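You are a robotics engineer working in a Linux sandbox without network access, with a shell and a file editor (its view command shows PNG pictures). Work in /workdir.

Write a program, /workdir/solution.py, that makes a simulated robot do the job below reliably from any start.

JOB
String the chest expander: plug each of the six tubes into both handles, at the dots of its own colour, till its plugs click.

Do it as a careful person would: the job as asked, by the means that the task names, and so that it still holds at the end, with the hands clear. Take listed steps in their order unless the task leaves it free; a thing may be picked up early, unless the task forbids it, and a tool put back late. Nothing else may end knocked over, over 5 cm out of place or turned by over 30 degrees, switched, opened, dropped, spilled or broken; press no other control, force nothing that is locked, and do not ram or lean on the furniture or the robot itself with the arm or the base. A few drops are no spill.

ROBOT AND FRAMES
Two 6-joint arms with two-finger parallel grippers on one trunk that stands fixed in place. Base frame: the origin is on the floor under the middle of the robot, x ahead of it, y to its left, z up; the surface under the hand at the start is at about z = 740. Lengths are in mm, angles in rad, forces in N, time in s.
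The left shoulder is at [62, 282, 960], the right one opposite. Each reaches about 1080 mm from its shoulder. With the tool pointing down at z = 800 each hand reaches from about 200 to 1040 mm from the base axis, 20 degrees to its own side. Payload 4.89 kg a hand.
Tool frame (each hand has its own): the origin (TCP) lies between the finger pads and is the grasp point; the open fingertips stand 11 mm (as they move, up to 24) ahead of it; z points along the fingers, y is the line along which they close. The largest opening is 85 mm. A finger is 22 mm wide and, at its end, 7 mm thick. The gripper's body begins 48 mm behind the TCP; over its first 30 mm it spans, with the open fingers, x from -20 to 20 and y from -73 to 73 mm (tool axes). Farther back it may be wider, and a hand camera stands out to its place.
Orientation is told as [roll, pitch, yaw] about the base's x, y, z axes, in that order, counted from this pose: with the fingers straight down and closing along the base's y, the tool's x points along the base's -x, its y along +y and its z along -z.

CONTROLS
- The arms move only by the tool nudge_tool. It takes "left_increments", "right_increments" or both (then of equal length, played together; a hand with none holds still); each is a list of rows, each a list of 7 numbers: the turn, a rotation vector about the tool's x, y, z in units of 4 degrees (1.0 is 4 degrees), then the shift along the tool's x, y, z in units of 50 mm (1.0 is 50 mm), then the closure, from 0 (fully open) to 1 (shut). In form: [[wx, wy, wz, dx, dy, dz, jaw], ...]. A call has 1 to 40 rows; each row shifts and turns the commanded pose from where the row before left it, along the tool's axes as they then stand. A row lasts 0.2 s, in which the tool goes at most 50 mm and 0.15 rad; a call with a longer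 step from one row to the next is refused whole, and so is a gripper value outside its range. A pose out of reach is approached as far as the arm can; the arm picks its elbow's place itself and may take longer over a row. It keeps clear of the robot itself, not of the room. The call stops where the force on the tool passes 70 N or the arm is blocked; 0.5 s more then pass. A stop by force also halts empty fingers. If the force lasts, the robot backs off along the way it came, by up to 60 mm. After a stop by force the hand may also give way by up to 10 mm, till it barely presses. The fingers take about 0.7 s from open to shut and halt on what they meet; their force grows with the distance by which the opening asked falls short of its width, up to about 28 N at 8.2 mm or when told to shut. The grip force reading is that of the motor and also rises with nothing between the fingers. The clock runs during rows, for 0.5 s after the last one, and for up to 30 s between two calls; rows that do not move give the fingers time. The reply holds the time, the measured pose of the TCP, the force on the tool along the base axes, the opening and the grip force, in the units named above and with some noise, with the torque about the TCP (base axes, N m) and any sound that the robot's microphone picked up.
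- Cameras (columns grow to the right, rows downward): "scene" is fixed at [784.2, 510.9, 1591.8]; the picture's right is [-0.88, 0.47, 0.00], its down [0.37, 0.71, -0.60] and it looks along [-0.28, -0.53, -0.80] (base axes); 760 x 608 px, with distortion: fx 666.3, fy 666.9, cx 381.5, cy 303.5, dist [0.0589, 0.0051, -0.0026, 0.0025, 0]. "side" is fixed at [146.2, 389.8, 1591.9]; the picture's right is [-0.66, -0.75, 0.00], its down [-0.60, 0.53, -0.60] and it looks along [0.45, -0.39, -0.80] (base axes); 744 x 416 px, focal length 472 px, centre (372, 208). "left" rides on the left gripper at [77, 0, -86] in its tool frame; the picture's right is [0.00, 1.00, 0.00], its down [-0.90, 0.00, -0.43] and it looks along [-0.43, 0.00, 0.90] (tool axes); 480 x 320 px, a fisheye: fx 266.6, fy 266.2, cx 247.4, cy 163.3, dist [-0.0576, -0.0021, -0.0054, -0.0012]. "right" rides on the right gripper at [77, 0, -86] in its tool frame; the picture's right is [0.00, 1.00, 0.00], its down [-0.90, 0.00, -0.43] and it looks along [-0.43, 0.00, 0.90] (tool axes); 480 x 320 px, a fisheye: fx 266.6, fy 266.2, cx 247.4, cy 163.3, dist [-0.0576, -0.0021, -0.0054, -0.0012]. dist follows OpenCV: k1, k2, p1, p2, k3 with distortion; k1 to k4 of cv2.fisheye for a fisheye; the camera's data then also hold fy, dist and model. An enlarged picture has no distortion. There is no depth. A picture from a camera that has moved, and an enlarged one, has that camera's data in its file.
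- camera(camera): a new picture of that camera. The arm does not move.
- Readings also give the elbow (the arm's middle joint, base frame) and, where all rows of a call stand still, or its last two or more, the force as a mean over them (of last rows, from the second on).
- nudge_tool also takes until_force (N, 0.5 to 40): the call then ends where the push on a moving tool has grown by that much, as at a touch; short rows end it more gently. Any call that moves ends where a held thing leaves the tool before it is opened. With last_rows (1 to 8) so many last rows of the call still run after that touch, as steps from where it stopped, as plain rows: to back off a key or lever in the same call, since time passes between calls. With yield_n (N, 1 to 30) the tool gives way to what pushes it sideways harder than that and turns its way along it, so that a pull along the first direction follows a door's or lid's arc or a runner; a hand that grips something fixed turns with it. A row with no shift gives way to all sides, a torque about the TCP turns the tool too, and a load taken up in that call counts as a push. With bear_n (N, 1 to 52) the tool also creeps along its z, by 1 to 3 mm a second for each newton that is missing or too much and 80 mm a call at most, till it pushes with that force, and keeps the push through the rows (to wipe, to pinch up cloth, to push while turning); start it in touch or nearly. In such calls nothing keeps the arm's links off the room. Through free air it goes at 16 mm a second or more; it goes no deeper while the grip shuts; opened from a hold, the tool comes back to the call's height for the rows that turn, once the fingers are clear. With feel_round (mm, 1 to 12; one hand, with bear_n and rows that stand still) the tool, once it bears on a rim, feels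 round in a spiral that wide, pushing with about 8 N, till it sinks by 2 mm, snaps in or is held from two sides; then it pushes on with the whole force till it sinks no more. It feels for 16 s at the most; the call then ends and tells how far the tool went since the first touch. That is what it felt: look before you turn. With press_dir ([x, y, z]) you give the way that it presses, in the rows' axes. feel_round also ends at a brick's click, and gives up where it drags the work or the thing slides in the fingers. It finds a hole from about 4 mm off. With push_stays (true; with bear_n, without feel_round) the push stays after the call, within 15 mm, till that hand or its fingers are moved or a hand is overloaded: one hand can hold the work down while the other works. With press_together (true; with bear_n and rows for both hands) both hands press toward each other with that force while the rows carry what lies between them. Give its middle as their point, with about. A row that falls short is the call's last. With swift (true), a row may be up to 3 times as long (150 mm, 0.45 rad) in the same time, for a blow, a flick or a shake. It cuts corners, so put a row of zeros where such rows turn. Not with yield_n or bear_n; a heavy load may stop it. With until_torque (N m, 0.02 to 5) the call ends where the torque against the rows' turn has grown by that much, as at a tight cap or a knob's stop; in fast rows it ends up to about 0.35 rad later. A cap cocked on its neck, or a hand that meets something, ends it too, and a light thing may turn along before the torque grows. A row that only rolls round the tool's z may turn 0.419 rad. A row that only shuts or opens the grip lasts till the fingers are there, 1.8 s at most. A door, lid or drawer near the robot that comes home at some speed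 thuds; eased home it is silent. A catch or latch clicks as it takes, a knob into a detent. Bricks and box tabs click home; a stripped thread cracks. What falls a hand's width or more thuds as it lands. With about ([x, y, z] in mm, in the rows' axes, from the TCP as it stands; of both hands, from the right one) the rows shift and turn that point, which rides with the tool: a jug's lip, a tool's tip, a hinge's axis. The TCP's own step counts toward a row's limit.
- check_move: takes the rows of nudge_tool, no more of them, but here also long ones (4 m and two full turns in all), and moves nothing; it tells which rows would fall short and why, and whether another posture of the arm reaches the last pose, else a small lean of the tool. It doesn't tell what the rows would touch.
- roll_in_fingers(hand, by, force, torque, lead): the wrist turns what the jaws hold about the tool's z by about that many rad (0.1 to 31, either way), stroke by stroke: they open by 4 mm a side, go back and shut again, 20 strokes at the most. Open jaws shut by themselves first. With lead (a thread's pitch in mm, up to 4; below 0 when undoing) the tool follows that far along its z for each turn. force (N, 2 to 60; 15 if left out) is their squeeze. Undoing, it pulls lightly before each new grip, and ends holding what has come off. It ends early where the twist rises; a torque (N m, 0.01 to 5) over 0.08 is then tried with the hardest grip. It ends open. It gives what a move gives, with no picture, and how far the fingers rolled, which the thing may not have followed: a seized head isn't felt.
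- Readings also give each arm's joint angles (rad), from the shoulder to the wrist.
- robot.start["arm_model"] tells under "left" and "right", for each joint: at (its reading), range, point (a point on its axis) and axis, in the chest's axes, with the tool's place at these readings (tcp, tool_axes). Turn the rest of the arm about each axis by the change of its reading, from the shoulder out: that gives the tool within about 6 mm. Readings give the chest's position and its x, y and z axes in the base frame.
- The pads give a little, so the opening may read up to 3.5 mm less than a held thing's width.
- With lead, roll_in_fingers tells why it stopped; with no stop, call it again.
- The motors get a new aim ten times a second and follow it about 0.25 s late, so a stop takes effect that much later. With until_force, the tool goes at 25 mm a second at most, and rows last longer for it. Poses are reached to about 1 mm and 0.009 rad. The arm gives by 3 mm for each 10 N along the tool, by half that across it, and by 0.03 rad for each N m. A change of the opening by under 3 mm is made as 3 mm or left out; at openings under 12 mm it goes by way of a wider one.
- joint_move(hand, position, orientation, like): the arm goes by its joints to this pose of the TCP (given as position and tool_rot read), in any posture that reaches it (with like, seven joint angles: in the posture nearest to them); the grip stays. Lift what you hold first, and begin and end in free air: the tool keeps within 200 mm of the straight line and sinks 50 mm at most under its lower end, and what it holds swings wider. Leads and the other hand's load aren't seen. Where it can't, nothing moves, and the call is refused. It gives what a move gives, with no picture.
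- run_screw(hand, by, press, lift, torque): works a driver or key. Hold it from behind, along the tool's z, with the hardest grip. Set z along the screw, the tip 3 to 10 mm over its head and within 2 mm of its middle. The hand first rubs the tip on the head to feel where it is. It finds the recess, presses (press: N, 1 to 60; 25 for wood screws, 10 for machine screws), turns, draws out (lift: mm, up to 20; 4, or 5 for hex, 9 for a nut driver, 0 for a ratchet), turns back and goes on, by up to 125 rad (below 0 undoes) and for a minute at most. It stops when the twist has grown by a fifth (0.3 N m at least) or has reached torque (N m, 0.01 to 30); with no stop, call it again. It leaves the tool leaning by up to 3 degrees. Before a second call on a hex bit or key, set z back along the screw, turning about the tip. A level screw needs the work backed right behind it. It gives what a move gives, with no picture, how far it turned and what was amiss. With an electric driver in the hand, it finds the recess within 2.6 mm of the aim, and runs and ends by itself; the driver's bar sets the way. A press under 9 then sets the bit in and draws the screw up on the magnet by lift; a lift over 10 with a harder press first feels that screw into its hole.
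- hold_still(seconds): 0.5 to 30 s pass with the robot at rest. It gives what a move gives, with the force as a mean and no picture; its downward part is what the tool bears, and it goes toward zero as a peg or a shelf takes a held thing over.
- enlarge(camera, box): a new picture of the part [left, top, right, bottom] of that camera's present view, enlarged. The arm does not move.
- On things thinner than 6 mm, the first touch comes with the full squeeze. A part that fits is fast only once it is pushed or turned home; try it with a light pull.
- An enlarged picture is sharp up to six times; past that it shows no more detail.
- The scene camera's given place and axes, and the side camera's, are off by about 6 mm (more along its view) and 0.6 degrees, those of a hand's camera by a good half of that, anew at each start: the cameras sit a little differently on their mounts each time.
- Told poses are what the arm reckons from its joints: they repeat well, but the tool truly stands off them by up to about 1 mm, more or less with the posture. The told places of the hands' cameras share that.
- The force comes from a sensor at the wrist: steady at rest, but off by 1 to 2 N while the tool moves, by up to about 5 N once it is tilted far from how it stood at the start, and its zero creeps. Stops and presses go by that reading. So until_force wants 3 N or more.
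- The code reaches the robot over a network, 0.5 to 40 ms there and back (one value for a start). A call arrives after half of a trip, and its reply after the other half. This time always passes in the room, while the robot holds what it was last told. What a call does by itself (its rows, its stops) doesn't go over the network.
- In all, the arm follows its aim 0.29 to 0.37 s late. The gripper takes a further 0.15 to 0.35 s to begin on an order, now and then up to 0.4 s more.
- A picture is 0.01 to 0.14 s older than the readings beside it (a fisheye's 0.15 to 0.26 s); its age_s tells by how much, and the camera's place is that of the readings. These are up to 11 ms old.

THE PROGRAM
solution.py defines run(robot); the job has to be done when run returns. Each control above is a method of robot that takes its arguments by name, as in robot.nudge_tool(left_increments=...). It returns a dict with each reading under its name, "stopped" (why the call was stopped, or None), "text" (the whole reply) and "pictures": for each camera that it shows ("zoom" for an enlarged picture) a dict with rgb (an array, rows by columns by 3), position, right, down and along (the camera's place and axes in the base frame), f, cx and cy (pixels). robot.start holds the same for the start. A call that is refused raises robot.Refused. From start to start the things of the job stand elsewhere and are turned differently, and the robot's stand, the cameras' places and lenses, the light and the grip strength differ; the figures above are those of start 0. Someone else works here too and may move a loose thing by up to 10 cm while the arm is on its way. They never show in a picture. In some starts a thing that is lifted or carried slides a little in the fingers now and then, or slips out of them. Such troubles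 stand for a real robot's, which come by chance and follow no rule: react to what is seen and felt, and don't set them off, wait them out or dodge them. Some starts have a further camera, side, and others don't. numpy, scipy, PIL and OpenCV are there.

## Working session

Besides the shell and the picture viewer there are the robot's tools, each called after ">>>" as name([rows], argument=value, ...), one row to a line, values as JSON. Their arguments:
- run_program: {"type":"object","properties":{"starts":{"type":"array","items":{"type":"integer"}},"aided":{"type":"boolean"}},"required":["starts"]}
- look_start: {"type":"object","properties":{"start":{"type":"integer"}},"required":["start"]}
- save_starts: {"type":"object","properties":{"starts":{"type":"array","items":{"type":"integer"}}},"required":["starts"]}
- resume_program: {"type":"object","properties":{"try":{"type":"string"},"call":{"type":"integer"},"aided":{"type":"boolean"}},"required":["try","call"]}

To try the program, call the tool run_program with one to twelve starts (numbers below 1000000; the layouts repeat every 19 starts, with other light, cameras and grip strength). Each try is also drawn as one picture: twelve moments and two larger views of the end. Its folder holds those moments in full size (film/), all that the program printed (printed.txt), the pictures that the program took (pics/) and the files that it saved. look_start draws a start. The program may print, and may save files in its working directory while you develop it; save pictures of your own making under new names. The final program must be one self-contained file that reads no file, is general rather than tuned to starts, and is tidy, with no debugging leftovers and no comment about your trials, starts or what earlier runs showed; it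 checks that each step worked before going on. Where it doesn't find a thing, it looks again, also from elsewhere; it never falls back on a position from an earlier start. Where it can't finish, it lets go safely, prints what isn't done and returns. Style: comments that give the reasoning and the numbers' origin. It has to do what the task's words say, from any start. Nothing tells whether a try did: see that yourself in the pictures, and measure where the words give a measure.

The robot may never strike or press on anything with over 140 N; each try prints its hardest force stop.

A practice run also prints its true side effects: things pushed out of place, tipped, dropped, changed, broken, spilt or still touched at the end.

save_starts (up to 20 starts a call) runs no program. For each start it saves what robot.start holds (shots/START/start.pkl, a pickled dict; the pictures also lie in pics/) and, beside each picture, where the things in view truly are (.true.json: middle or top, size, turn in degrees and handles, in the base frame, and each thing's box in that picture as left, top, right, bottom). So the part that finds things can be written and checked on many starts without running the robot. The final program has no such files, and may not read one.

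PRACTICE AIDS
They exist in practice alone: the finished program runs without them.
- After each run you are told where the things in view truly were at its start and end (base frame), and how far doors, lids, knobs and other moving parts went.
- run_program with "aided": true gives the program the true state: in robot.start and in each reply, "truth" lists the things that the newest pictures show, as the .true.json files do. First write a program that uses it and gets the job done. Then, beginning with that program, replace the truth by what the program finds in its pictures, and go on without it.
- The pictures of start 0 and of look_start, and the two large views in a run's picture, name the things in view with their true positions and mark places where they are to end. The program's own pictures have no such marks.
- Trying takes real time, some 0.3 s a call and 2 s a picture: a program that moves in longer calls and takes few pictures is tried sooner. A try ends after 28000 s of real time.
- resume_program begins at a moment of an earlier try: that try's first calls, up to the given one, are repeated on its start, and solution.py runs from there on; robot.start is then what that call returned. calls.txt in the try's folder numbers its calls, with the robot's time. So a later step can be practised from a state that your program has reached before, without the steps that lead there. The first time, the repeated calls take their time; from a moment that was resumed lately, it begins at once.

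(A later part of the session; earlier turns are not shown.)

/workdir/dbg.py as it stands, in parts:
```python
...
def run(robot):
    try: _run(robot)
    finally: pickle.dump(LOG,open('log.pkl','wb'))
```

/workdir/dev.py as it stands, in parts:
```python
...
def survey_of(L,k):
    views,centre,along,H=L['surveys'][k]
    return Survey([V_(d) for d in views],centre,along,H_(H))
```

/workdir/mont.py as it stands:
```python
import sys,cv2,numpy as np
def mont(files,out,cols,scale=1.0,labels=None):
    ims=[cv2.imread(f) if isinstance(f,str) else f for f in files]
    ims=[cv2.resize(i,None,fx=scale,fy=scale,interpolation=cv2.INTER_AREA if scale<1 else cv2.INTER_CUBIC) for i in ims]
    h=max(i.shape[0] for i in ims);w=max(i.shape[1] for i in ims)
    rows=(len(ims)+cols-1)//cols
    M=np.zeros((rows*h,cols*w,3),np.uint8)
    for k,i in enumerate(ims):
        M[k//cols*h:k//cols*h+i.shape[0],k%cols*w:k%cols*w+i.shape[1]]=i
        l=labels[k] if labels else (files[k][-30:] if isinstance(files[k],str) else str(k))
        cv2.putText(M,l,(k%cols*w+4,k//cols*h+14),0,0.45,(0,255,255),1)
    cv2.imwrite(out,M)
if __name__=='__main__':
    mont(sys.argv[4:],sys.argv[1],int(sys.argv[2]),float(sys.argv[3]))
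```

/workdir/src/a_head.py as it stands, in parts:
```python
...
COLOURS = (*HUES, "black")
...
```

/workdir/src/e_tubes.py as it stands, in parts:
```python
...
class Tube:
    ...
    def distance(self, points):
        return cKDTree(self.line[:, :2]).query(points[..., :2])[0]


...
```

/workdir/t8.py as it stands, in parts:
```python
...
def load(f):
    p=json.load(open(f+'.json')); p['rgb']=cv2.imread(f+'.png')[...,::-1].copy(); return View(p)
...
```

```bash
cd /workdir && cat > t25.py <<'EOF'
from dev import *
from multiprocessing import Pool
def one(run_):
    L=pickle.load(open(f'runs/{run_}/log.pkl','rb')); out=[]; strung=set(); prev=None; sc=[]
    for n,st in enumerate(L['steps']):
        S=survey_of(L,st[6])
        for c in COLOURS:
            if c in strung: continue
            t=S.tubes.get(c)
            if t is None: out.append(f'{n}:{c[:3]} unseen'); continue
            if not t.whole: out.append(f'{n}:{c[:3]} part({t.run[-1]:.0f},{min(p.score for p in t.plugs):.2f})')
            if prev and c!=prev[1] and c in prev[0].tubes:
                d=prev[0].tubes[c].distance(t.line)
                if d.max()>15: out.append(f'{n}:{c[:3]} moved {d.min():.0f}-{d.max():.0f} after {prev[2][0]}')
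        if prev:
            a,b=prev[0].to_clutter==0,S.to_clutter==0
            a[:,230:520]&=False; b[:,230:520]&=False
        if st[0]=='string' and st[3]: strung.add(st[1])
        prev=(S,st[1],st[0])
    R=[(r[3]['score'],math.dist(r[2]['point'][:2],r[3]['point'][:2]),r[1]=='black',r[3]['on_plug']) for r in L['refind'] if r[3]]
    return run_,out,R
if __name__=='__main__':
    R=[]
    for run_,out,r in Pool(2).map(one,sys.argv[1:]):
        R+=r
        if out: print(run_[4:],'; '.join(out))
    R=np.array(R)
    for k in (0,1): print('refind black' if k else 'refind colour',np.percentile(R[R[:,2]==k,0],[0,2,10,50]),np.percentile(R[R[:,2]==k,1],[50,90,100]))
EOF
python t25.py $(cd runs; ls -d 017_* 013_*)
```

```text
start101 4:bla moved 1-39 after t
start13 3:yel moved 0-15 after t
start14 1:pur moved 1-31 after p
start15 3:pur moved 0-18 after t; 3:bla moved 1-76 after t
start19 1:bla part(536,0.63); 1:bla moved 0-143 after s
start1001 3:yel moved 0-17 after t
start1002 1:pur moved 1-32 after p
start1003 3:pur moved 1-22 after t; 3:bla moved 1-74 after t
start1011 4:yel moved 3-45 after t; 4:red part(389,0.59); 4:pur moved 0-37 after t; 6:red part(399,0.57); 6:red moved 0-20 after s
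refind colour [0.92 0.97 0.97 0.98] [1.12 2.12 7.57]
refind black [0.79 0.81 0.89 0.94] [1.12 2.06 3.  ]
```

```bash
cd /workdir && ls && cat build.sh && wc -l src/*.py && cat src/a_head.py src/b_geom.py src/c_arms.py
```

```text
build.sh
dbg.py
dev.py
ex1.py
ex2.py
ex3.py
ex4.py
ex5.py
ex6.py
ex7.py
ex8.py
force1.py
force2.py
lib0.py
lib1.py
mont.py
pics
rows.npy
runs
shots
solution.py
src
src_010
start0
t1.py
t10.py
t11.py
t12.py
t13.py
t14.py
t15.py
t16.py
t17.py
t18.py
t19.py
t2.py
t20.py
t21.py
t22.py
t23.py
t24.py
t25.py
t3.py
t4.py
t5.py
t6.py
t7.py
t8.py
t9.py
v
cd /workdir; cat src/[a-z]_*.py $1 > solution.py; python -m pyflakes solution.py 2>/dev/null | grep -v "redefinition"; python -c "import solution" && wc -l solution.py
   68 src/a_head.py
   73 src/b_geom.py
  170 src/c_arms.py
  127 src/d_handles.py
  242 src/e_tubes.py
  245 src/f_plan.py
  110 src/g_plug.py
  296 src/h_job.py
 1331 total
"""Strings the chest expander: six coloured tubes go between two clamped handles.

Plan: find the handles, and calibrate each hand's camera on its handle's dots.
Then, over and over: survey the table, take a tube that lies on top with one
hand at each plug, carry it to the dots of its colour and push each plug home
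till it snaps. A tube whose plugs are hemmed in, or whose lane is still crossed
by a loose tube, is first laid on a free part of the table.

Lengths are in mm, angles in rad, forces in N.
"""
import copy
import math
from collections import Counter
from dataclasses import dataclass, replace

import cv2
import numpy as np
from scipy import ndimage
from scipy.optimize import least_squares, linear_sum_assignment
from scipy.spatial import cKDTree
from scipy.spatial.transform import Rotation
from scipy.sparse import coo_matrix
from scipy.sparse.csgraph import dijkstra

HANDS = ("left", "right")
SIDE = {"left": 1.0, "right": -1.0}
EX, EY, EZ = np.eye(3)

# The robot, from its description.
TABLE = 740.0
TOOL_DOWN = np.diag([-1.0, 1.0, -1.0])
MOUNT_AT = np.array([77.0, 0.0, -86.0])
MOUNT_AXES = np.array([[0.0, 1.0, 0.0], [-0.9028, 0.0, -0.43], [-0.43, 0.0, 0.9028]])
FULL_OPENING = 85.0
TIPS = 24.5              # nearly shut, the fingertips stand this far ahead of the TCP
PAD = 11.0               # half a finger's width

# The handles, measured in calibrated close-ups.
DOT_HEIGHT = 42.5        # the dots lie this far over the table
DOT_RAISE = 1.0          # and this far over the top of their bar
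DOT_PITCH = 29.0
DOT_RING = 8.5           # radius of the white ring round a dot
FACE = 13.0              # the bar's inner face stands this far in front of the dots
SOCKET_DROP = 13.2       # and a socket's axis this far under them
HANDLE_SPAN = (330.0, 450.0)   # a tube of 395 mm fits only rows of dots this far apart

# The tubes, measured in the same way. Hues are in degrees, in the plane of pigment().
HUES = {"yellow": 82, "red": 32, "green": 158, "blue": -112, "purple": -55}
COLOURS = (*HUES, "black")
TUBE_RADIUS, PLUG_RADIUS = 4.5, 7.0
BARREL, PIN = 27.0, 15.0         # lengths of a plug's coloured body and of its steel pin
TUBE_LENGTH = 367.0              # from one barrel's front to the other's

MAP_HALF = (370, 395)            # what the two cameras see from 520 mm up, past the fingers
GRIP = 16.5                      # a barrel is held this far behind its front: the fingers
                                 # then stay 5 mm off the handle when the plug is home
HOVER = 60.0                     # fingertips over the table, for a close look
CARRY = 105.0                    # and for carrying: the handles are 50 high, a tube sags
READY = PIN + 5                  # a plug comes down this far from home, its pin 5 mm off the bar
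LET_GO = 4.5                     # between seated plugs the fingers open by this much only

# The middles of surveys, ahead and left of the handles' middle: the usual one, then spares.
SURVEY_PLACES = ((-190, 20), (-130, -110), (-130, 140), (-260, 0))

# Yaw, tilt and distance of the calibration pictures. Turning and tilting the hand tells
# an error of the mount from one of the handle's place. The last three are spares.
CALIBRATION_POSES = ((0, 0, 300), (0, -0.35, 200), (0.7, 0, 200), (-1.4, 0, 200), (0, 0.2, 200),
                     (-0.7, -0.2, 240), (0.4, -0.2, 260), (-1.1, 0.15, 220))


# ---------------------------------------------------------------- geometry

def unit(v):
    v = np.asarray(v, float)
    return v / np.maximum(np.linalg.norm(v, axis=-1, keepdims=True), 1e-12)


def heading(angle):
    return np.array([np.cos(angle), np.sin(angle), 0.0])


def angle_of(v):
    return float(np.arctan2(v[1], v[0]))


def wrap(angle):
    return (angle + np.pi) % (2 * np.pi) - np.pi


def tool_axes(yaw, tilt=0.0):
    """Fingers down, the camera looking towards `yaw`; tilt swings the wrist that way."""
    return (Rotation.from_rotvec(yaw * EZ).as_matrix() @ TOOL_DOWN
            @ Rotation.from_rotvec(tilt * EY).as_matrix())


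def turned(pose, pivot, turn):
    """The pose after a turn, given as a rotation vector, about `pivot`."""
    matrix = Rotation.from_rotvec(turn).as_matrix()
    return pivot + matrix @ (pose[0] - pivot), matrix @ pose[1]


class View:
    """A picture and the camera that took it."""

    def __init__(self, picture):
        self.rgb = picture.get("rgb")
        self.at = np.array(picture["position"], float)
        self.axes = np.array([picture["right"], picture["down"], picture["along"]], float)
        self.focal = np.array([picture["f"], picture.get("fy", picture["f"])], float)
        self.centre = np.array([picture["cx"], picture["cy"]], float)
        self.fisheye = picture.get("model") == "fisheye"
        self.dist = picture.get("dist")

    def placed(self, pose, mount):
        """The same picture, its camera placed from a tool pose and a mount."""
        view = copy.copy(self)
        view.pose = pose
        view.at = pose[0] + pose[1] @ mount[0]
        view.axes = mount[1] @ pose[1].T
        return view

    def project(self, points):
        q = (np.asarray(points, float) - self.at) @ self.axes.T
        xy = q[..., :2] / np.maximum(q[..., 2:], 1e-3)
        if self.dist is not None:
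            r2 = (xy ** 2).sum(-1, keepdims=True)
            if self.fisheye:
                t = np.minimum(np.arctan(np.sqrt(r2)), 1.25)
                xy = unit(xy) * t * np.polyval([*self.dist[::-1], 1.0], t * t)
            else:
                k1, k2, p1, p2, k3 = self.dist
                tangential = np.array([p2, p1])
                xy = (xy * (np.polyval([k3, k2, k1, 1.0], r2) + 2 * (xy @ tangential)[..., None])
                      + r2 * tangential)
        return xy * self.focal + self.centre

    def sample(self, image, points, outside=0.0):
        """The values of `image` (shaped like this picture) at a 2-D array of points."""
        uv = np.clip(self.project(points), -1e4, 1e4).astype(np.float32)
        return cv2.remap(image, uv[..., 0], uv[..., 1], cv2.INTER_LINEAR,
                         borderMode=cv2.BORDER_CONSTANT, borderValue=(outside,) * 3)


# ---------------------------------------------------------------- the arms

class Reach:
    """Tells which tool poses an arm reaches, from the robot's model of that arm."""

    def __init__(self, model, chest):
        point, axis = np.array(model["point"], float), np.array(model["axis"], float)
        wrist = point[6] + axis[6] * ((point[5] - point[6]) @ axis[6])
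        self.shoulder = point[0] + chest
        self.length = sum(np.linalg.norm(np.cross(point[b] - point[a], axis[1]))
                          for a, b in ((1, 3), (3, 4)))
        self.sideways = (wrist - point[0]) @ axis[1]
        self.knuckle = abs((wrist - point[5]) @ axis[5])
        self.hand = np.linalg.norm(wrist - model["tcp"])
        self.roll = model["range"][6][1]

    def allows(self, at, axes, spare=10.0):
        """True if the elbow keeps `spare` mm of bend and the last joint 0.1 rad of roll."""
        wrist = at - self.hand * axes[:, 2] - self.shoulder
        swing = angle_of(wrist) - np.arcsin(np.clip(self.sideways / np.hypot(*wrist[:2]), -1, 1))
        across = heading(swing + np.pi / 2)
        ahead = unit(np.cross(axes[:, 2], across))
        stretch = np.linalg.norm(wrist - self.knuckle * ahead - self.sideways * across)
        roll = np.arccos(np.clip(-axes[:, 0] @ ahead, -1, 1))
        return stretch < self.length - spare and roll < self.roll - 0.1

    def lean(self, at, axes, pivot, about, spare=10.0):
        """The least turn about a line that brings the pose in reach; None over 0.6 rad."""
        for angle in np.outer(np.arange(0, 0.6, 0.01), [1, -1]).ravel():
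            if self.allows(*turned((at, axes), pivot, angle * about), spare):
                return angle
        return None


class Arms:
    """Turns target poses into rows, and takes pictures with calibrated cameras."""

    def __init__(self, robot):
        self.robot = robot
        self.reply, self.snaps = robot.start, 0
        self.aim = {h: self.pose(h) for h in HANDS}
        self.opening = {h: FULL_OPENING for h in HANDS}
        self.mount = {h: (MOUNT_AT, MOUNT_AXES) for h in HANDS}
        self.lens = {h: View(robot.start["pictures"][h]) for h in HANDS}
        self.reach = {h: Reach(robot.start["arm_model"][h], robot.start["chest position"])
                      for h in HANDS}

    def pose(self, hand):
        turn = Rotation.from_euler("xyz", self.reply[hand + "_tool_rot"]).as_matrix()
        return np.array(self.reply[hand + "_position"], float), turn @ TOOL_DOWN

    def force(self, hand):
        return np.array(self.reply[hand + "_force"], float)

    def width(self, hand):
        return float(self.reply[hand + "_gripper_width"])

    def rows(self, hand, path):
        rows, (at, axes) = [], self.aim[hand]
        closure = float(np.clip(1 - self.opening[hand] / FULL_OPENING, 0, 1))
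        for new_at, new_axes in path:
            turn = Rotation.from_matrix(axes.T @ new_axes).as_rotvec() / np.radians(4)
            rows.append([*map(float, turn), *map(float, axes.T @ (new_at - at) / 50), closure])
            at, axes = new_at, new_axes
        return rows

    def paths(self, targets, step):
        """Straight, eased paths of equal length from the aims to the targets."""
        yaws, tilts = {}, {}
        for h, (_, axes) in targets.items():
            # The wrist can't pass through pointing backwards, so it turns by the front.
            yaws[h] = angle_of(-axes[:, 0]) - angle_of(-self.aim[h][1][:, 0])
            tilts[h] = Rotation.from_matrix(
                self.aim[h][1].T @ Rotation.from_rotvec(-yaws[h] * EZ).as_matrix() @ axes).as_rotvec()
        need = max(max(math.dist(targets[h][0], self.aim[h][0]) / step,
                       (abs(yaws[h]) + np.linalg.norm(tilts[h])) / 0.14) for h in targets)
        speeds = np.ones(max(1, math.ceil(need)))
        if need > 2 and step > 5:
            speeds = np.r_[0.3, 0.7, speeds[2:], 0.7, 0.3]
        return {h: [(self.aim[h][0] + s * (targets[h][0] - self.aim[h][0]),
                     Rotation.from_rotvec(s * yaws[h] * EZ).as_matrix() @ self.aim[h][1]
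                     @ Rotation.from_rotvec(s * tilts[h]).as_matrix())
                    for s in np.cumsum(speeds) / speeds.sum()] for h in targets}

    def possible(self, paths):
        """Asks the robot if it could go through these poses, clear of itself."""
        reply = self.robot.check_move(**{h + "_increments": self.rows(h, p) for h, p in paths.items()})
        return "fall short" not in reply["text"]

    def follow(self, paths, free=True, **options):
        """Plays the paths. Returns False if a force, a block or the reach ended them."""
        count = len(next(iter(paths.values())))
        for first in range(0, count, 40):
            part = {h: p[first:first + 40] for h, p in paths.items()}
            rows = {h + "_increments": self.rows(h, p) for h, p in part.items()}
            self.reply = self.robot.nudge_tool(**rows, **options)
            self.snaps += "snap" in str(self.reply.get("heard"))
            stopped = bool(self.reply["stopped"]) or "out of reach" in self.reply["text"]
            for h, p in part.items():
                at, axes = self.pose(h)
                miss = Rotation.from_matrix(axes @ p[-1][1].T).as_rotvec()
                # The robot keeps its own aim between calls. Poses are reached to 1 mm
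                # and 0.009 rad, so a small miss is mostly scatter and is taken over
                # only in part; under load it is the arm giving way, and not at all.
                share = 0.3 if free else 0.0
                if stopped or free and math.dist(at, p[-1][0]) > 3:
                    share = 1.0
                self.aim[h] = (p[-1][0] + share * (at - p[-1][0]),
                               Rotation.from_rotvec(share * miss).as_matrix() @ p[-1][1])
            if stopped:
                return False
        return True

    def move(self, targets, step=45.0, rest=0, **options):
        """Moves the hands together; `rest` rows of standing still follow."""
        paths = {h: p + p[-1:] * rest for h, p in self.paths(targets, step).items()}
        return self.follow(paths, **options)

    def retreat(self, targets):
        """A slow move that goes on if a thing slips from a hand. False if 20 N hold it back."""
        for _ in range(3):
            if self.move(targets, step=5, until_force=20):
                return True
            if "left the tool" not in str(self.reply["stopped"]):
                break
        return False

    def shift(self, shifts, **options):
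        return self.move({h: (self.aim[h][0] + s, self.aim[h][1]) for h, s in shifts.items()},
                         **options)

    def carry(self, targets, step=35.0):
        """A move in which two hands swing round each other instead of cutting the corner."""
        paths = self.paths(targets, step)
        if len(paths) == 2:
            before, after = (math.dist(p["left"][0], p["right"][0]) for p in (self.aim, targets))
            for k, span in enumerate(np.linspace(before, after, len(paths["left"]) + 1)[1:]):
                chord = paths["left"][k][0] - paths["right"][k][0]
                more = max(span - np.linalg.norm(chord), 0) / 2 * unit(chord)
                for h in HANDS:
                    paths[h][k] = (paths[h][k][0] + SIDE[h] * more, paths[h][k][1])
        return self.follow(paths)

    def touch(self, hand, depth):
        """Lowers the hand by up to `depth`; the TCP's height at a touch, else None."""
        if self.shift({hand: -depth * EZ}, step=1.0, until_force=5, free=False):
            return None
        return self.pose(hand)[0][2]

    def set_opening(self, openings):
        self.opening.update(openings)
        self.follow({h: [self.aim[h]] * 3 for h in openings}, free=False)

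    def look(self, hand, points=None):
        """A picture of the hand's camera, enlarged on `points` if they are given.

        A picture is up to 0.26 s old, so the move before it ends with two still rows.
        """
        pose = self.pose(hand)
        if points is None:
            reply = self.robot.camera(camera=hand)
        else:
            lens = self.lens[hand].placed(pose, self.mount[hand])
            uv, size = lens.project(points), np.array(lens.rgb.shape[1::-1])
            low = np.clip(np.floor(uv.min(0)), 0, size - 40)
            high = np.clip(np.ceil(uv.max(0)), low + 40, size)
            reply = self.robot.enlarge(camera=hand, box=[int(v) for v in (*low, *high)])
        return View(next(iter(reply["pictures"].values()))).placed(pose, self.mount[hand])
```

```bash
cd /workdir && cat src/d_handles.py src/e_tubes.py
```

```text
# ---------------------------------------------------------------- the handles

class Handle:
    """A row of six dots. `inward` points at the other handle, `along` away from the robot."""

    def __init__(self, centre, inward):
        self.centre = np.array(centre, float)
        self.inward = unit(inward)
        self.along = np.cross(EZ, self.inward)
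        self.along *= np.sign(self.along[0])
        self.colours = None

    def point(self, along, inward, up=0.0):
        return self.centre + along * self.along + inward * self.inward + up * EZ

    def dots(self):
        return np.array([self.point((k - 2.5) * DOT_PITCH, 0) for k in range(6)])

    def box(self):
        """The corners of a box round the handle and the block that it is clamped to."""
        return np.array([self.point(a, b, up) for a in (-94, 94) for b in (-88, 14)
                         for up in (-DOT_HEIGHT, 8)])

    def socket(self, colour):
        return self.dots()[self.colours.index(colour)] + FACE * self.inward - SOCKET_DROP * EZ


def plane_grid(centre, axis_a, axis_b, half_a, half_b, step):
    a = np.arange(-round(half_a / step), round(half_a / step) + 1) * step
    b = np.arange(-round(half_b / step), round(half_b / step) + 1) * step
    return centre + a[None, :, None] * axis_a + b[:, None, None] * axis_b


def find_dot_rows(view, near=(680, 0), within=(450, 600)):
    """Rows of six white rings in a picture, as (score, centre, angle of the row).

    The search covers all that the hands reach, unless it is narrowed.
    """
    step = 1.5
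    grid = plane_grid(np.r_[near[:2], TABLE + DOT_HEIGHT], EX, EY, *within, step)
    # The least of the three channels leaves the rings bright and the colours dark.
    image = np.log(view.sample(view.rgb.min(2).astype(np.float32), grid) + 15)
    r = np.linalg.norm(plane_grid(np.zeros(3), EX, EY, 13.5, 13.5, step), axis=-1)
    ring = np.exp(-((r - DOT_RING) / 2.0) ** 2).astype(np.float32)
    match = cv2.matchTemplate(image, ring, cv2.TM_CCOEFF_NORMED)
    grid = grid[9:-9, 9:-9]
    match = cv2.dilate(np.nan_to_num(match), np.ones((3, 3), np.uint8))
    best, best_angle = np.zeros_like(match), np.zeros_like(match)
    for angle in np.radians(np.arange(-60, 60.1, 1.5)):
        total = np.zeros_like(match)
        for k in range(6):
            d = (k - 2.5) * DOT_PITCH / step * heading(angle)
            total += cv2.warpAffine(match, np.float32([[1, 0, -d[0]], [0, 1, -d[1]]]),
                                    match.shape[::-1]) / 6
        best_angle[total > best] = angle
        best = np.maximum(best, total)
    found = []
    for _ in range(2):
        i, j = np.unravel_index(best.argmax(), best.shape)
        if best[i, j] > 0.45:
            found.append((float(best[i, j]), grid[i, j], float(best_angle[i, j])))
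        best[np.linalg.norm(grid - grid[i, j], axis=-1) < 150] = 0
    return found


def pair_handles(rows):
    """The best two rows that face each other, as a Handle for each hand; or None."""
    best, best_score = None, 0.0
    for score_a, a, angle_a in rows:
        for score_b, b, angle_b in rows:
            across = unit(a - b)
            facing = max(abs(across @ heading(angle_a)), abs(across @ heading(angle_b))) < 0.12
            apart = HANDLE_SPAN[0] < np.linalg.norm(a - b) < HANDLE_SPAN[1]
            if facing and apart and a[1] > b[1] and score_a + score_b > best_score:
                best_score = score_a + score_b
                best = {"left": Handle(a, -across), "right": Handle(b, across)}
    return best


def find_rings(view, handle):
    """The middles of the six rings within 30 mm of where `handle` has them, or None."""
    step, half, search = 0.25, 46, 120
    r = np.linalg.norm(plane_grid(np.zeros(3), EX, EY, half * step, half * step, step), axis=-1)
    ring = np.exp(-((r - DOT_RING) / 1.1) ** 2).astype(np.float32)
    grey = view.rgb.min(2).astype(np.float32)
    reach = (half + search) * step
    grids = [plane_grid(dot, handle.along, handle.inward, reach, reach, step)
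             for dot in handle.dots()]
    matches = [np.nan_to_num(cv2.matchTemplate(view.sample(grey, g), ring, cv2.TM_CCOEFF_NORMED))
               for g in grids]
    # First the shift that suits all six, so that no ring is taken for its neighbour.
    together = sum(cv2.dilate(m, np.ones((33, 33), np.uint8)) for m in matches)
    near = np.zeros(together.shape, np.uint8)
    near[np.unravel_index(cv2.blur(together, (21, 21)).argmax(), together.shape)] = 1
    near = cv2.dilate(near, np.ones((57, 57), np.uint8))
    middles = []
    for grid, match in zip(grids, matches):
        match = match * near
        if match.max() < 0.6:
            return None
        weight = np.maximum(match - 0.8 * match.max(), 0)
        middles.append((grid[half:-half, half:-half] * weight[..., None]).sum((0, 1)) / weight.sum())
    return np.array(middles)


def fit_mount(sightings, handle):
    """The camera's mount and the handle's place that explain all sightings of the dots.

    The mount is told to about 4 mm and 0.006 rad; a dot is seen to about 0.15 mm.
    Returns the mount, the handle and the mean miss in mm.
    """
    def unpack(x):
        mount = (MOUNT_AT + x[:3], Rotation.from_rotvec(x[3:6]).as_matrix() @ MOUNT_AXES)
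        return mount, Handle(handle.centre + x[6:9], heading(angle_of(handle.inward) + x[9]))

    def misses(x):
        mount, placed = unpack(x)
        seen = [(view.placed(view.pose, mount).project(placed.dots()) - uv)
                * np.linalg.norm(view.at - placed.centre) / view.focal for view, uv in sightings]
        height = placed.centre[2] - TABLE - DOT_HEIGHT
        return np.r_[np.ravel(seen) / 0.15, x[:3] / 4, x[3:6] / 0.006, height / 0.5]

    fit = least_squares(misses, np.zeros(10), loss="soft_l1",
                        x_scale=[1, 1, 1, .01, .01, .01, 1, 1, 1, .01])
    return *unpack(fit.x), 0.15 * float(np.sqrt(np.mean(fit.fun[:-7] ** 2)))


# ---------------------------------------------------------------- seeing the tubes

def pigment(view):
    """Each pixel's log colour as (red-green, yellow-blue, brightness), less the table's."""
    mix = np.float32([[0.707, -0.707, 0], [0.408, 0.408, -0.816], [0.333, 0.333, 0.333]])
    image = np.log(cv2.GaussianBlur(view.rgb.astype(np.float32), (0, 0), 0.8) + 2) @ mix.T
    # Most of a picture is table. Its colour is fitted as a smooth surface, which takes
    # up the cast of the light and the falling off towards the corners.
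    y, x = np.meshgrid(*(np.linspace(-1, 1, n) for n in image.shape[:2]), indexing="ij")
    terms = np.stack([x ** 0, x, y, x * x, x * y, y * y], -1).astype(np.float32)
    few_terms, few = terms[::6, ::6].reshape(-1, 6), image[::6, ::6].reshape(-1, 3)
    grey = few[np.hypot(*few[:, :2].T) < 0.25]
    rest = few - np.r_[np.median(grey[:, :2], 0), np.percentile(grey[:, 2], 65)] if len(grey) else few
    for _ in range(4):
        bare = (np.hypot(*rest[:, :2].T) < 0.08) & (np.abs(rest[:, 2]) < 0.2)
        surface = np.linalg.lstsq(few_terms[bare], few[bare], rcond=None)[0]
        rest = few - few_terms @ surface
    return np.float32(image - terms @ surface)


def tint(colours, name):
    """How much of the colour `name` each value of pigment() shows, from 0 to 1."""
    chroma = np.hypot(colours[..., 0], colours[..., 1])
    if name == "black":
        return np.clip((-colours[..., 2] - 0.5) / 0.4, 0, 1) * np.clip((0.25 - chroma) / 0.1, 0, 1)
    off = np.abs(wrap(np.arctan2(colours[..., 1], colours[..., 0]) - np.float32(np.radians(HUES[name]))))
    return np.clip((chroma - 0.08) / 0.25, 0, 1) * np.clip((0.5 - off) / 0.2, 0, 1)


def read_colours(view, handle):
    """The names of the six dots' colours: each name goes to one dot."""
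    colours = pigment(view)
    seen = np.array([np.median(view.sample(colours, plane_grid(dot, EX, EY, 3, 3, 1)), (0, 1))
                     for dot in handle.dots()])
    pure = np.array([0.45 * heading(np.radians(hue))[:2] for hue in HUES.values()] + [[0, 0]])
    cost = np.linalg.norm(seen[:, None, :2] - pure, axis=-1) ** 2
    return [COLOURS[k] for k in linear_sum_assignment(cost)[1]]


def disc(radius):
    return cv2.getStructuringElement(cv2.MORPH_ELLIPSE, (2 * radius + 1,) * 2)


def lengths_along(line):
    return np.r_[0, np.cumsum(np.linalg.norm(np.diff(line, axis=0), axis=1))]


def resampled(line, step):
    run = lengths_along(line)
    places = np.linspace(0, run[-1], max(2, round(run[-1] / step) + 1))
    return np.stack([np.interp(places, run, column) for column in line.T], -1)


@dataclass
class Spot:
    """A place to grip a tube. On a plug it is GRIP behind the barrel's front."""
    point: np.ndarray
    ahead: np.ndarray       # along the tube, towards the end that this hand is nearer to
    on_plug: bool
    score: float = 0.0      # how well the outline fitted, up to 1
    station: float = 0.0    # how far along the tube it is, from the left pin's tip
    room: float = 0.0       # what the open fingers have to spare
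    flipped: bool = False   # the camera is on the end's side, not on the tube's

    @property
    def thickness(self):
        return 2 * (PLUG_RADIUS if self.on_plug else TUBE_RADIUS)

    def pose(self, height=0.0):
        """The tool's pose with the fingertips this far over the table."""
        return (np.r_[self.point[:2], TABLE + TIPS + height],
                tool_axes(angle_of(self.ahead) + np.pi * self.flipped))


def fit_spot(sample, guess, slant=0.0):
    """The spot within 10 mm and 0.3 rad of `guess` whose outline best fits a tint.

    `sample` gives the tint at points of the table. `slant` is the run of the line of
    sight along the tube for each mm that it drops: it shows a barrel's ends as ellipses.
    """
    step, length, width, search = 0.5, 24 if guess.on_plug else 14, 12, 10
    x, y, _ = np.moveaxis(plane_grid(np.zeros(3), EX, EY, length, width, step), -1, 0)
    outline = np.abs(y) < TUBE_RADIUS
    if guess.on_plug:
        bulge = abs(slant) * np.sqrt(np.maximum(PLUG_RADIUS ** 2 - y ** 2, 0))
        barrel = (np.abs(y) < PLUG_RADIUS) & (x < GRIP + bulge) & (x > GRIP - BARREL + 1.5 - bulge)
        outline = barrel | (outline & (x < 0))
    outline = cv2.GaussianBlur(outline.astype(np.float32), (0, 0), 0.7 / step)
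    best = replace(guess, score=-1.0)
    for turn in np.arange(-0.3, 0.31, 0.025):
        ahead = heading(angle_of(guess.ahead) + turn)
        grid = plane_grid(guess.point, ahead, np.cross(EZ, ahead),
                          length + search * guess.on_plug, width + search, step)
        match = np.nan_to_num(cv2.matchTemplate(sample(grid), outline, cv2.TM_CCOEFF_NORMED))
        i, j = np.unravel_index(match.argmax(), match.shape)
        if match[i, j] > best.score:
            best = replace(guess, point=grid[i + outline.shape[0] // 2, j + outline.shape[1] // 2],
                           ahead=ahead, score=float(match[i, j]))
    return best


def spot_in_view(view, image, guess):
    """fit_spot for a tint that is shaped like the view's picture."""
    sight = guess.point - view.at
    return fit_spot(lambda points: view.sample(image, points), guess, sight @ guess.ahead / sight[2])


class Tube:
    """A tube as it lies: its middle line from the left pin's tip to the right one's."""

    def __init__(self, colour, line, plugs):
        if line[0, 1] < line[-1, 1]:
            line, plugs = line[::-1], plugs[::-1]
        self.colour, self.plugs = colour, plugs
        ends = [p.point + np.outer([GRIP + PIN, GRIP - BARREL], p.ahead) for p in plugs]
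        run = lengths_along(line)
        between = line[(run > BARREL + 8) & (run < run[-1] - BARREL - 8)]
        self.line = resampled(np.vstack([ends[0], between, ends[1][::-1]]), 2.0)
        self.run = lengths_along(self.line)
        self.from_tip = np.minimum(self.run, self.run[-1] - self.run)
        on_barrel = (self.from_tip >= PIN) & (self.from_tip <= PIN + BARREL)
        self.radius = np.where(on_barrel, PLUG_RADIUS, TUBE_RADIUS)
        self.whole = (abs(self.run[-1] - 2 * PIN - TUBE_LENGTH) < 25
                      and min(p.score for p in plugs) > 0.6)
        self.under = set()

    def distance(self, points):
        return cKDTree(self.line[:, :2]).query(points[..., :2])[0]


class Survey:
    """A map of the table in mm cells, put together from several views, and its tubes."""

    def __init__(self, views, centre, along, handles):
        self.axes = np.array([along, np.cross(EZ, along)])
        self.grid = plane_grid(centre + 6 * EZ, *self.axes, *MAP_HALF, 1.0)
        colours = np.zeros(self.grid.shape, np.float32)
        nearest = np.full(self.grid.shape[:2], np.inf)
        for view in views:
            seen = view.sample(np.ones(view.rgb.shape[:2], np.float32), self.grid) > 0.99
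            seen &= ~self.behind(view, handles)
            distance = np.where(seen, np.linalg.norm(self.grid - view.at, axis=-1), np.inf)
            better = distance < nearest
            colours[better] = view.sample(pigment(view), self.grid)[better]
            nearest[better] = distance[better]
        self.hidden = np.isinf(nearest)
        self.tints = {c: tint(colours, c) for c in COLOURS}
        # A glint runs along black plugs, up to 4 mm wide.
        self.tints["black"] = cv2.morphologyEx(self.tints["black"], cv2.MORPH_CLOSE, disc(2))
        taken = (np.hypot(colours[..., 0], colours[..., 1]) > 0.15) | (colours[..., 2] < -0.6)
        # Even three tubes side by side are narrower than 31 mm; what is wider is no tube.
        bulky = cv2.morphologyEx(taken.astype(np.uint8), cv2.MORPH_OPEN, disc(15))
        self.masks = {}
        for c in COLOURS:
            mask = ((self.tints[c] > 0.5) & (cv2.dilate(bulky, disc(8)) == 0)).astype(np.uint8)
            self.masks[c] = cv2.morphologyEx(mask, cv2.MORPH_OPEN, disc(2))
        self.tubes = {c: tube for c in COLOURS if (tube := self.trace(c))}
        for tube in self.tubes.values():
            tube.under = {c for c, other in self.tubes.items() if other is not tube
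                          and self.shows(tube, other) < min(self.shows(other, tube), 0.85)}
        rest = taken.astype(np.uint8)
        for tube in self.tubes.values():
            cv2.polylines(rest, [np.int32(self.cells(tube.line))], False, 0, 30)
        rest = cv2.morphologyEx(rest, cv2.MORPH_OPEN, disc(3))
        self.to_clutter = cv2.distanceTransform(1 - rest, cv2.DIST_L2, 5)

    def cells(self, points):
        return ((np.asarray(points) - self.grid[0, 0]) @ self.axes.T).astype(np.float32)

    def sample(self, image, points, outside=0.0):
        cells = np.atleast_3d(self.cells(points).T).T
        values = cv2.remap(image, cells[..., 0], cells[..., 1], cv2.INTER_LINEAR,
                           borderMode=cv2.BORDER_CONSTANT, borderValue=outside)
        return values.reshape(np.shape(points)[:-1])

    def behind(self, view, handles):
        """The cells that the handles hide from this view."""
        mask = np.zeros(self.grid.shape[:2], np.uint8)
        for handle in handles.values():
            corners = handle.box()
            rays = corners - view.at
            shadow = view.at + rays * ((self.grid[0, 0, 2] - view.at[2]) / rays[:, 2:])
            cv2.fillConvexPoly(mask, cv2.convexHull(np.int32(self.cells(shadow))), 1)
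        return mask > 0

    def trace(self, colour):
        """Follows a colour from end to end, under other tubes where it must."""
        own = self.masks[colour]
        count, parts, stats, _ = cv2.connectedComponentsWithStats(own)
        if count < 2:
            return None
        covered = (sum(self.masks.values()) > 0).astype(np.uint8)
        depth = cv2.distanceTransform(own, cv2.DIST_L2, 5)
        # Cheapest is the middle of the colour, dearer is what could hide it, dearest the
        # bare table, of which only the gap beside a tube may be crossed at all.
        cost = np.where(own > 0, 1 + 4 / np.maximum(depth, 1) ** 2,
                        np.where((covered > 0) | self.hidden, 6.0, 15.0))
        passable = (cv2.dilate(covered, disc(8)) > 0) | self.hidden
        rows, columns = np.nonzero(passable[::2, ::2])
        cells = 2 * rows, 2 * columns
        number = np.full(own.shape, -1)
        number[rows, columns] = np.arange(len(rows))
        cost, edges = cost[cells], []
        for down, right in ((0, 1), (1, 0), (1, 1), (1, -1), (1, 2), (2, 1), (1, -2), (2, -1)):
            to = number[rows + down, columns + right]
            start = np.nonzero(to >= 0)[0]
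            edges.append((np.hypot(down, right) * (cost[start] + cost[to[start]]), start, to[start]))
        weights, starts, ends = map(np.concatenate, zip(*edges))
        graph = coo_matrix((weights, (starts, ends)), shape=(len(cost),) * 2).tocsr()
        # An end is where the way has gathered most of the colour at least hiding. Specks
        # and shadows are thin and gather little. From one end, the other is found.
        worth = np.where(own > 0, np.minimum(depth / TUBE_RADIUS, 1), -0.2)[cells]
        end = int(np.argmax(parts[cells] == 1 + stats[1:, cv2.CC_STAT_AREA].argmax()))
        for _ in range(2):
            before = dijkstra(graph, False, end, return_predecessors=True)[1]
            jump = np.where(before >= 0, before, np.arange(len(before)))
            gathered = worth * np.hypot(rows - rows[jump], columns - columns[jump])
            for _ in range(10):
                gathered, jump = gathered + gathered[jump], jump[jump]
            end = int(gathered.argmax())
        path = [end]
        while before[path[-1]] >= 0:
            path.append(before[path[-1]])
        line = resampled(self.grid[2 * rows[path], 2 * columns[path]], 2.0)
        if len(line) < 50:
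            return None
        line = ndimage.gaussian_filter1d(line, 2, axis=0, mode="nearest")
        plugs = [fit_spot(lambda points: self.sample(self.tints[colour], points),
                          Spot(part[8], unit(part[5] - part[20]), True))
                 for part in (line, line[::-1])]
        return Tube(colour, line, plugs)

    def shows(self, tube, other):
        """The share of `tube` that is seen where it meets `other`; 1 if they don't meet."""
        near = other.distance(tube.line) < TUBE_RADIUS
        coloured = near & (tube.from_tip > PIN)
        if not coloured.any():
            # Only the pin meets it: that is on top if it hides the other noticeably.
            return 0.7 if near.any() else 1.0
        return float(self.sample(self.masks[tube.colour], tube.line[coloured]).mean())
```

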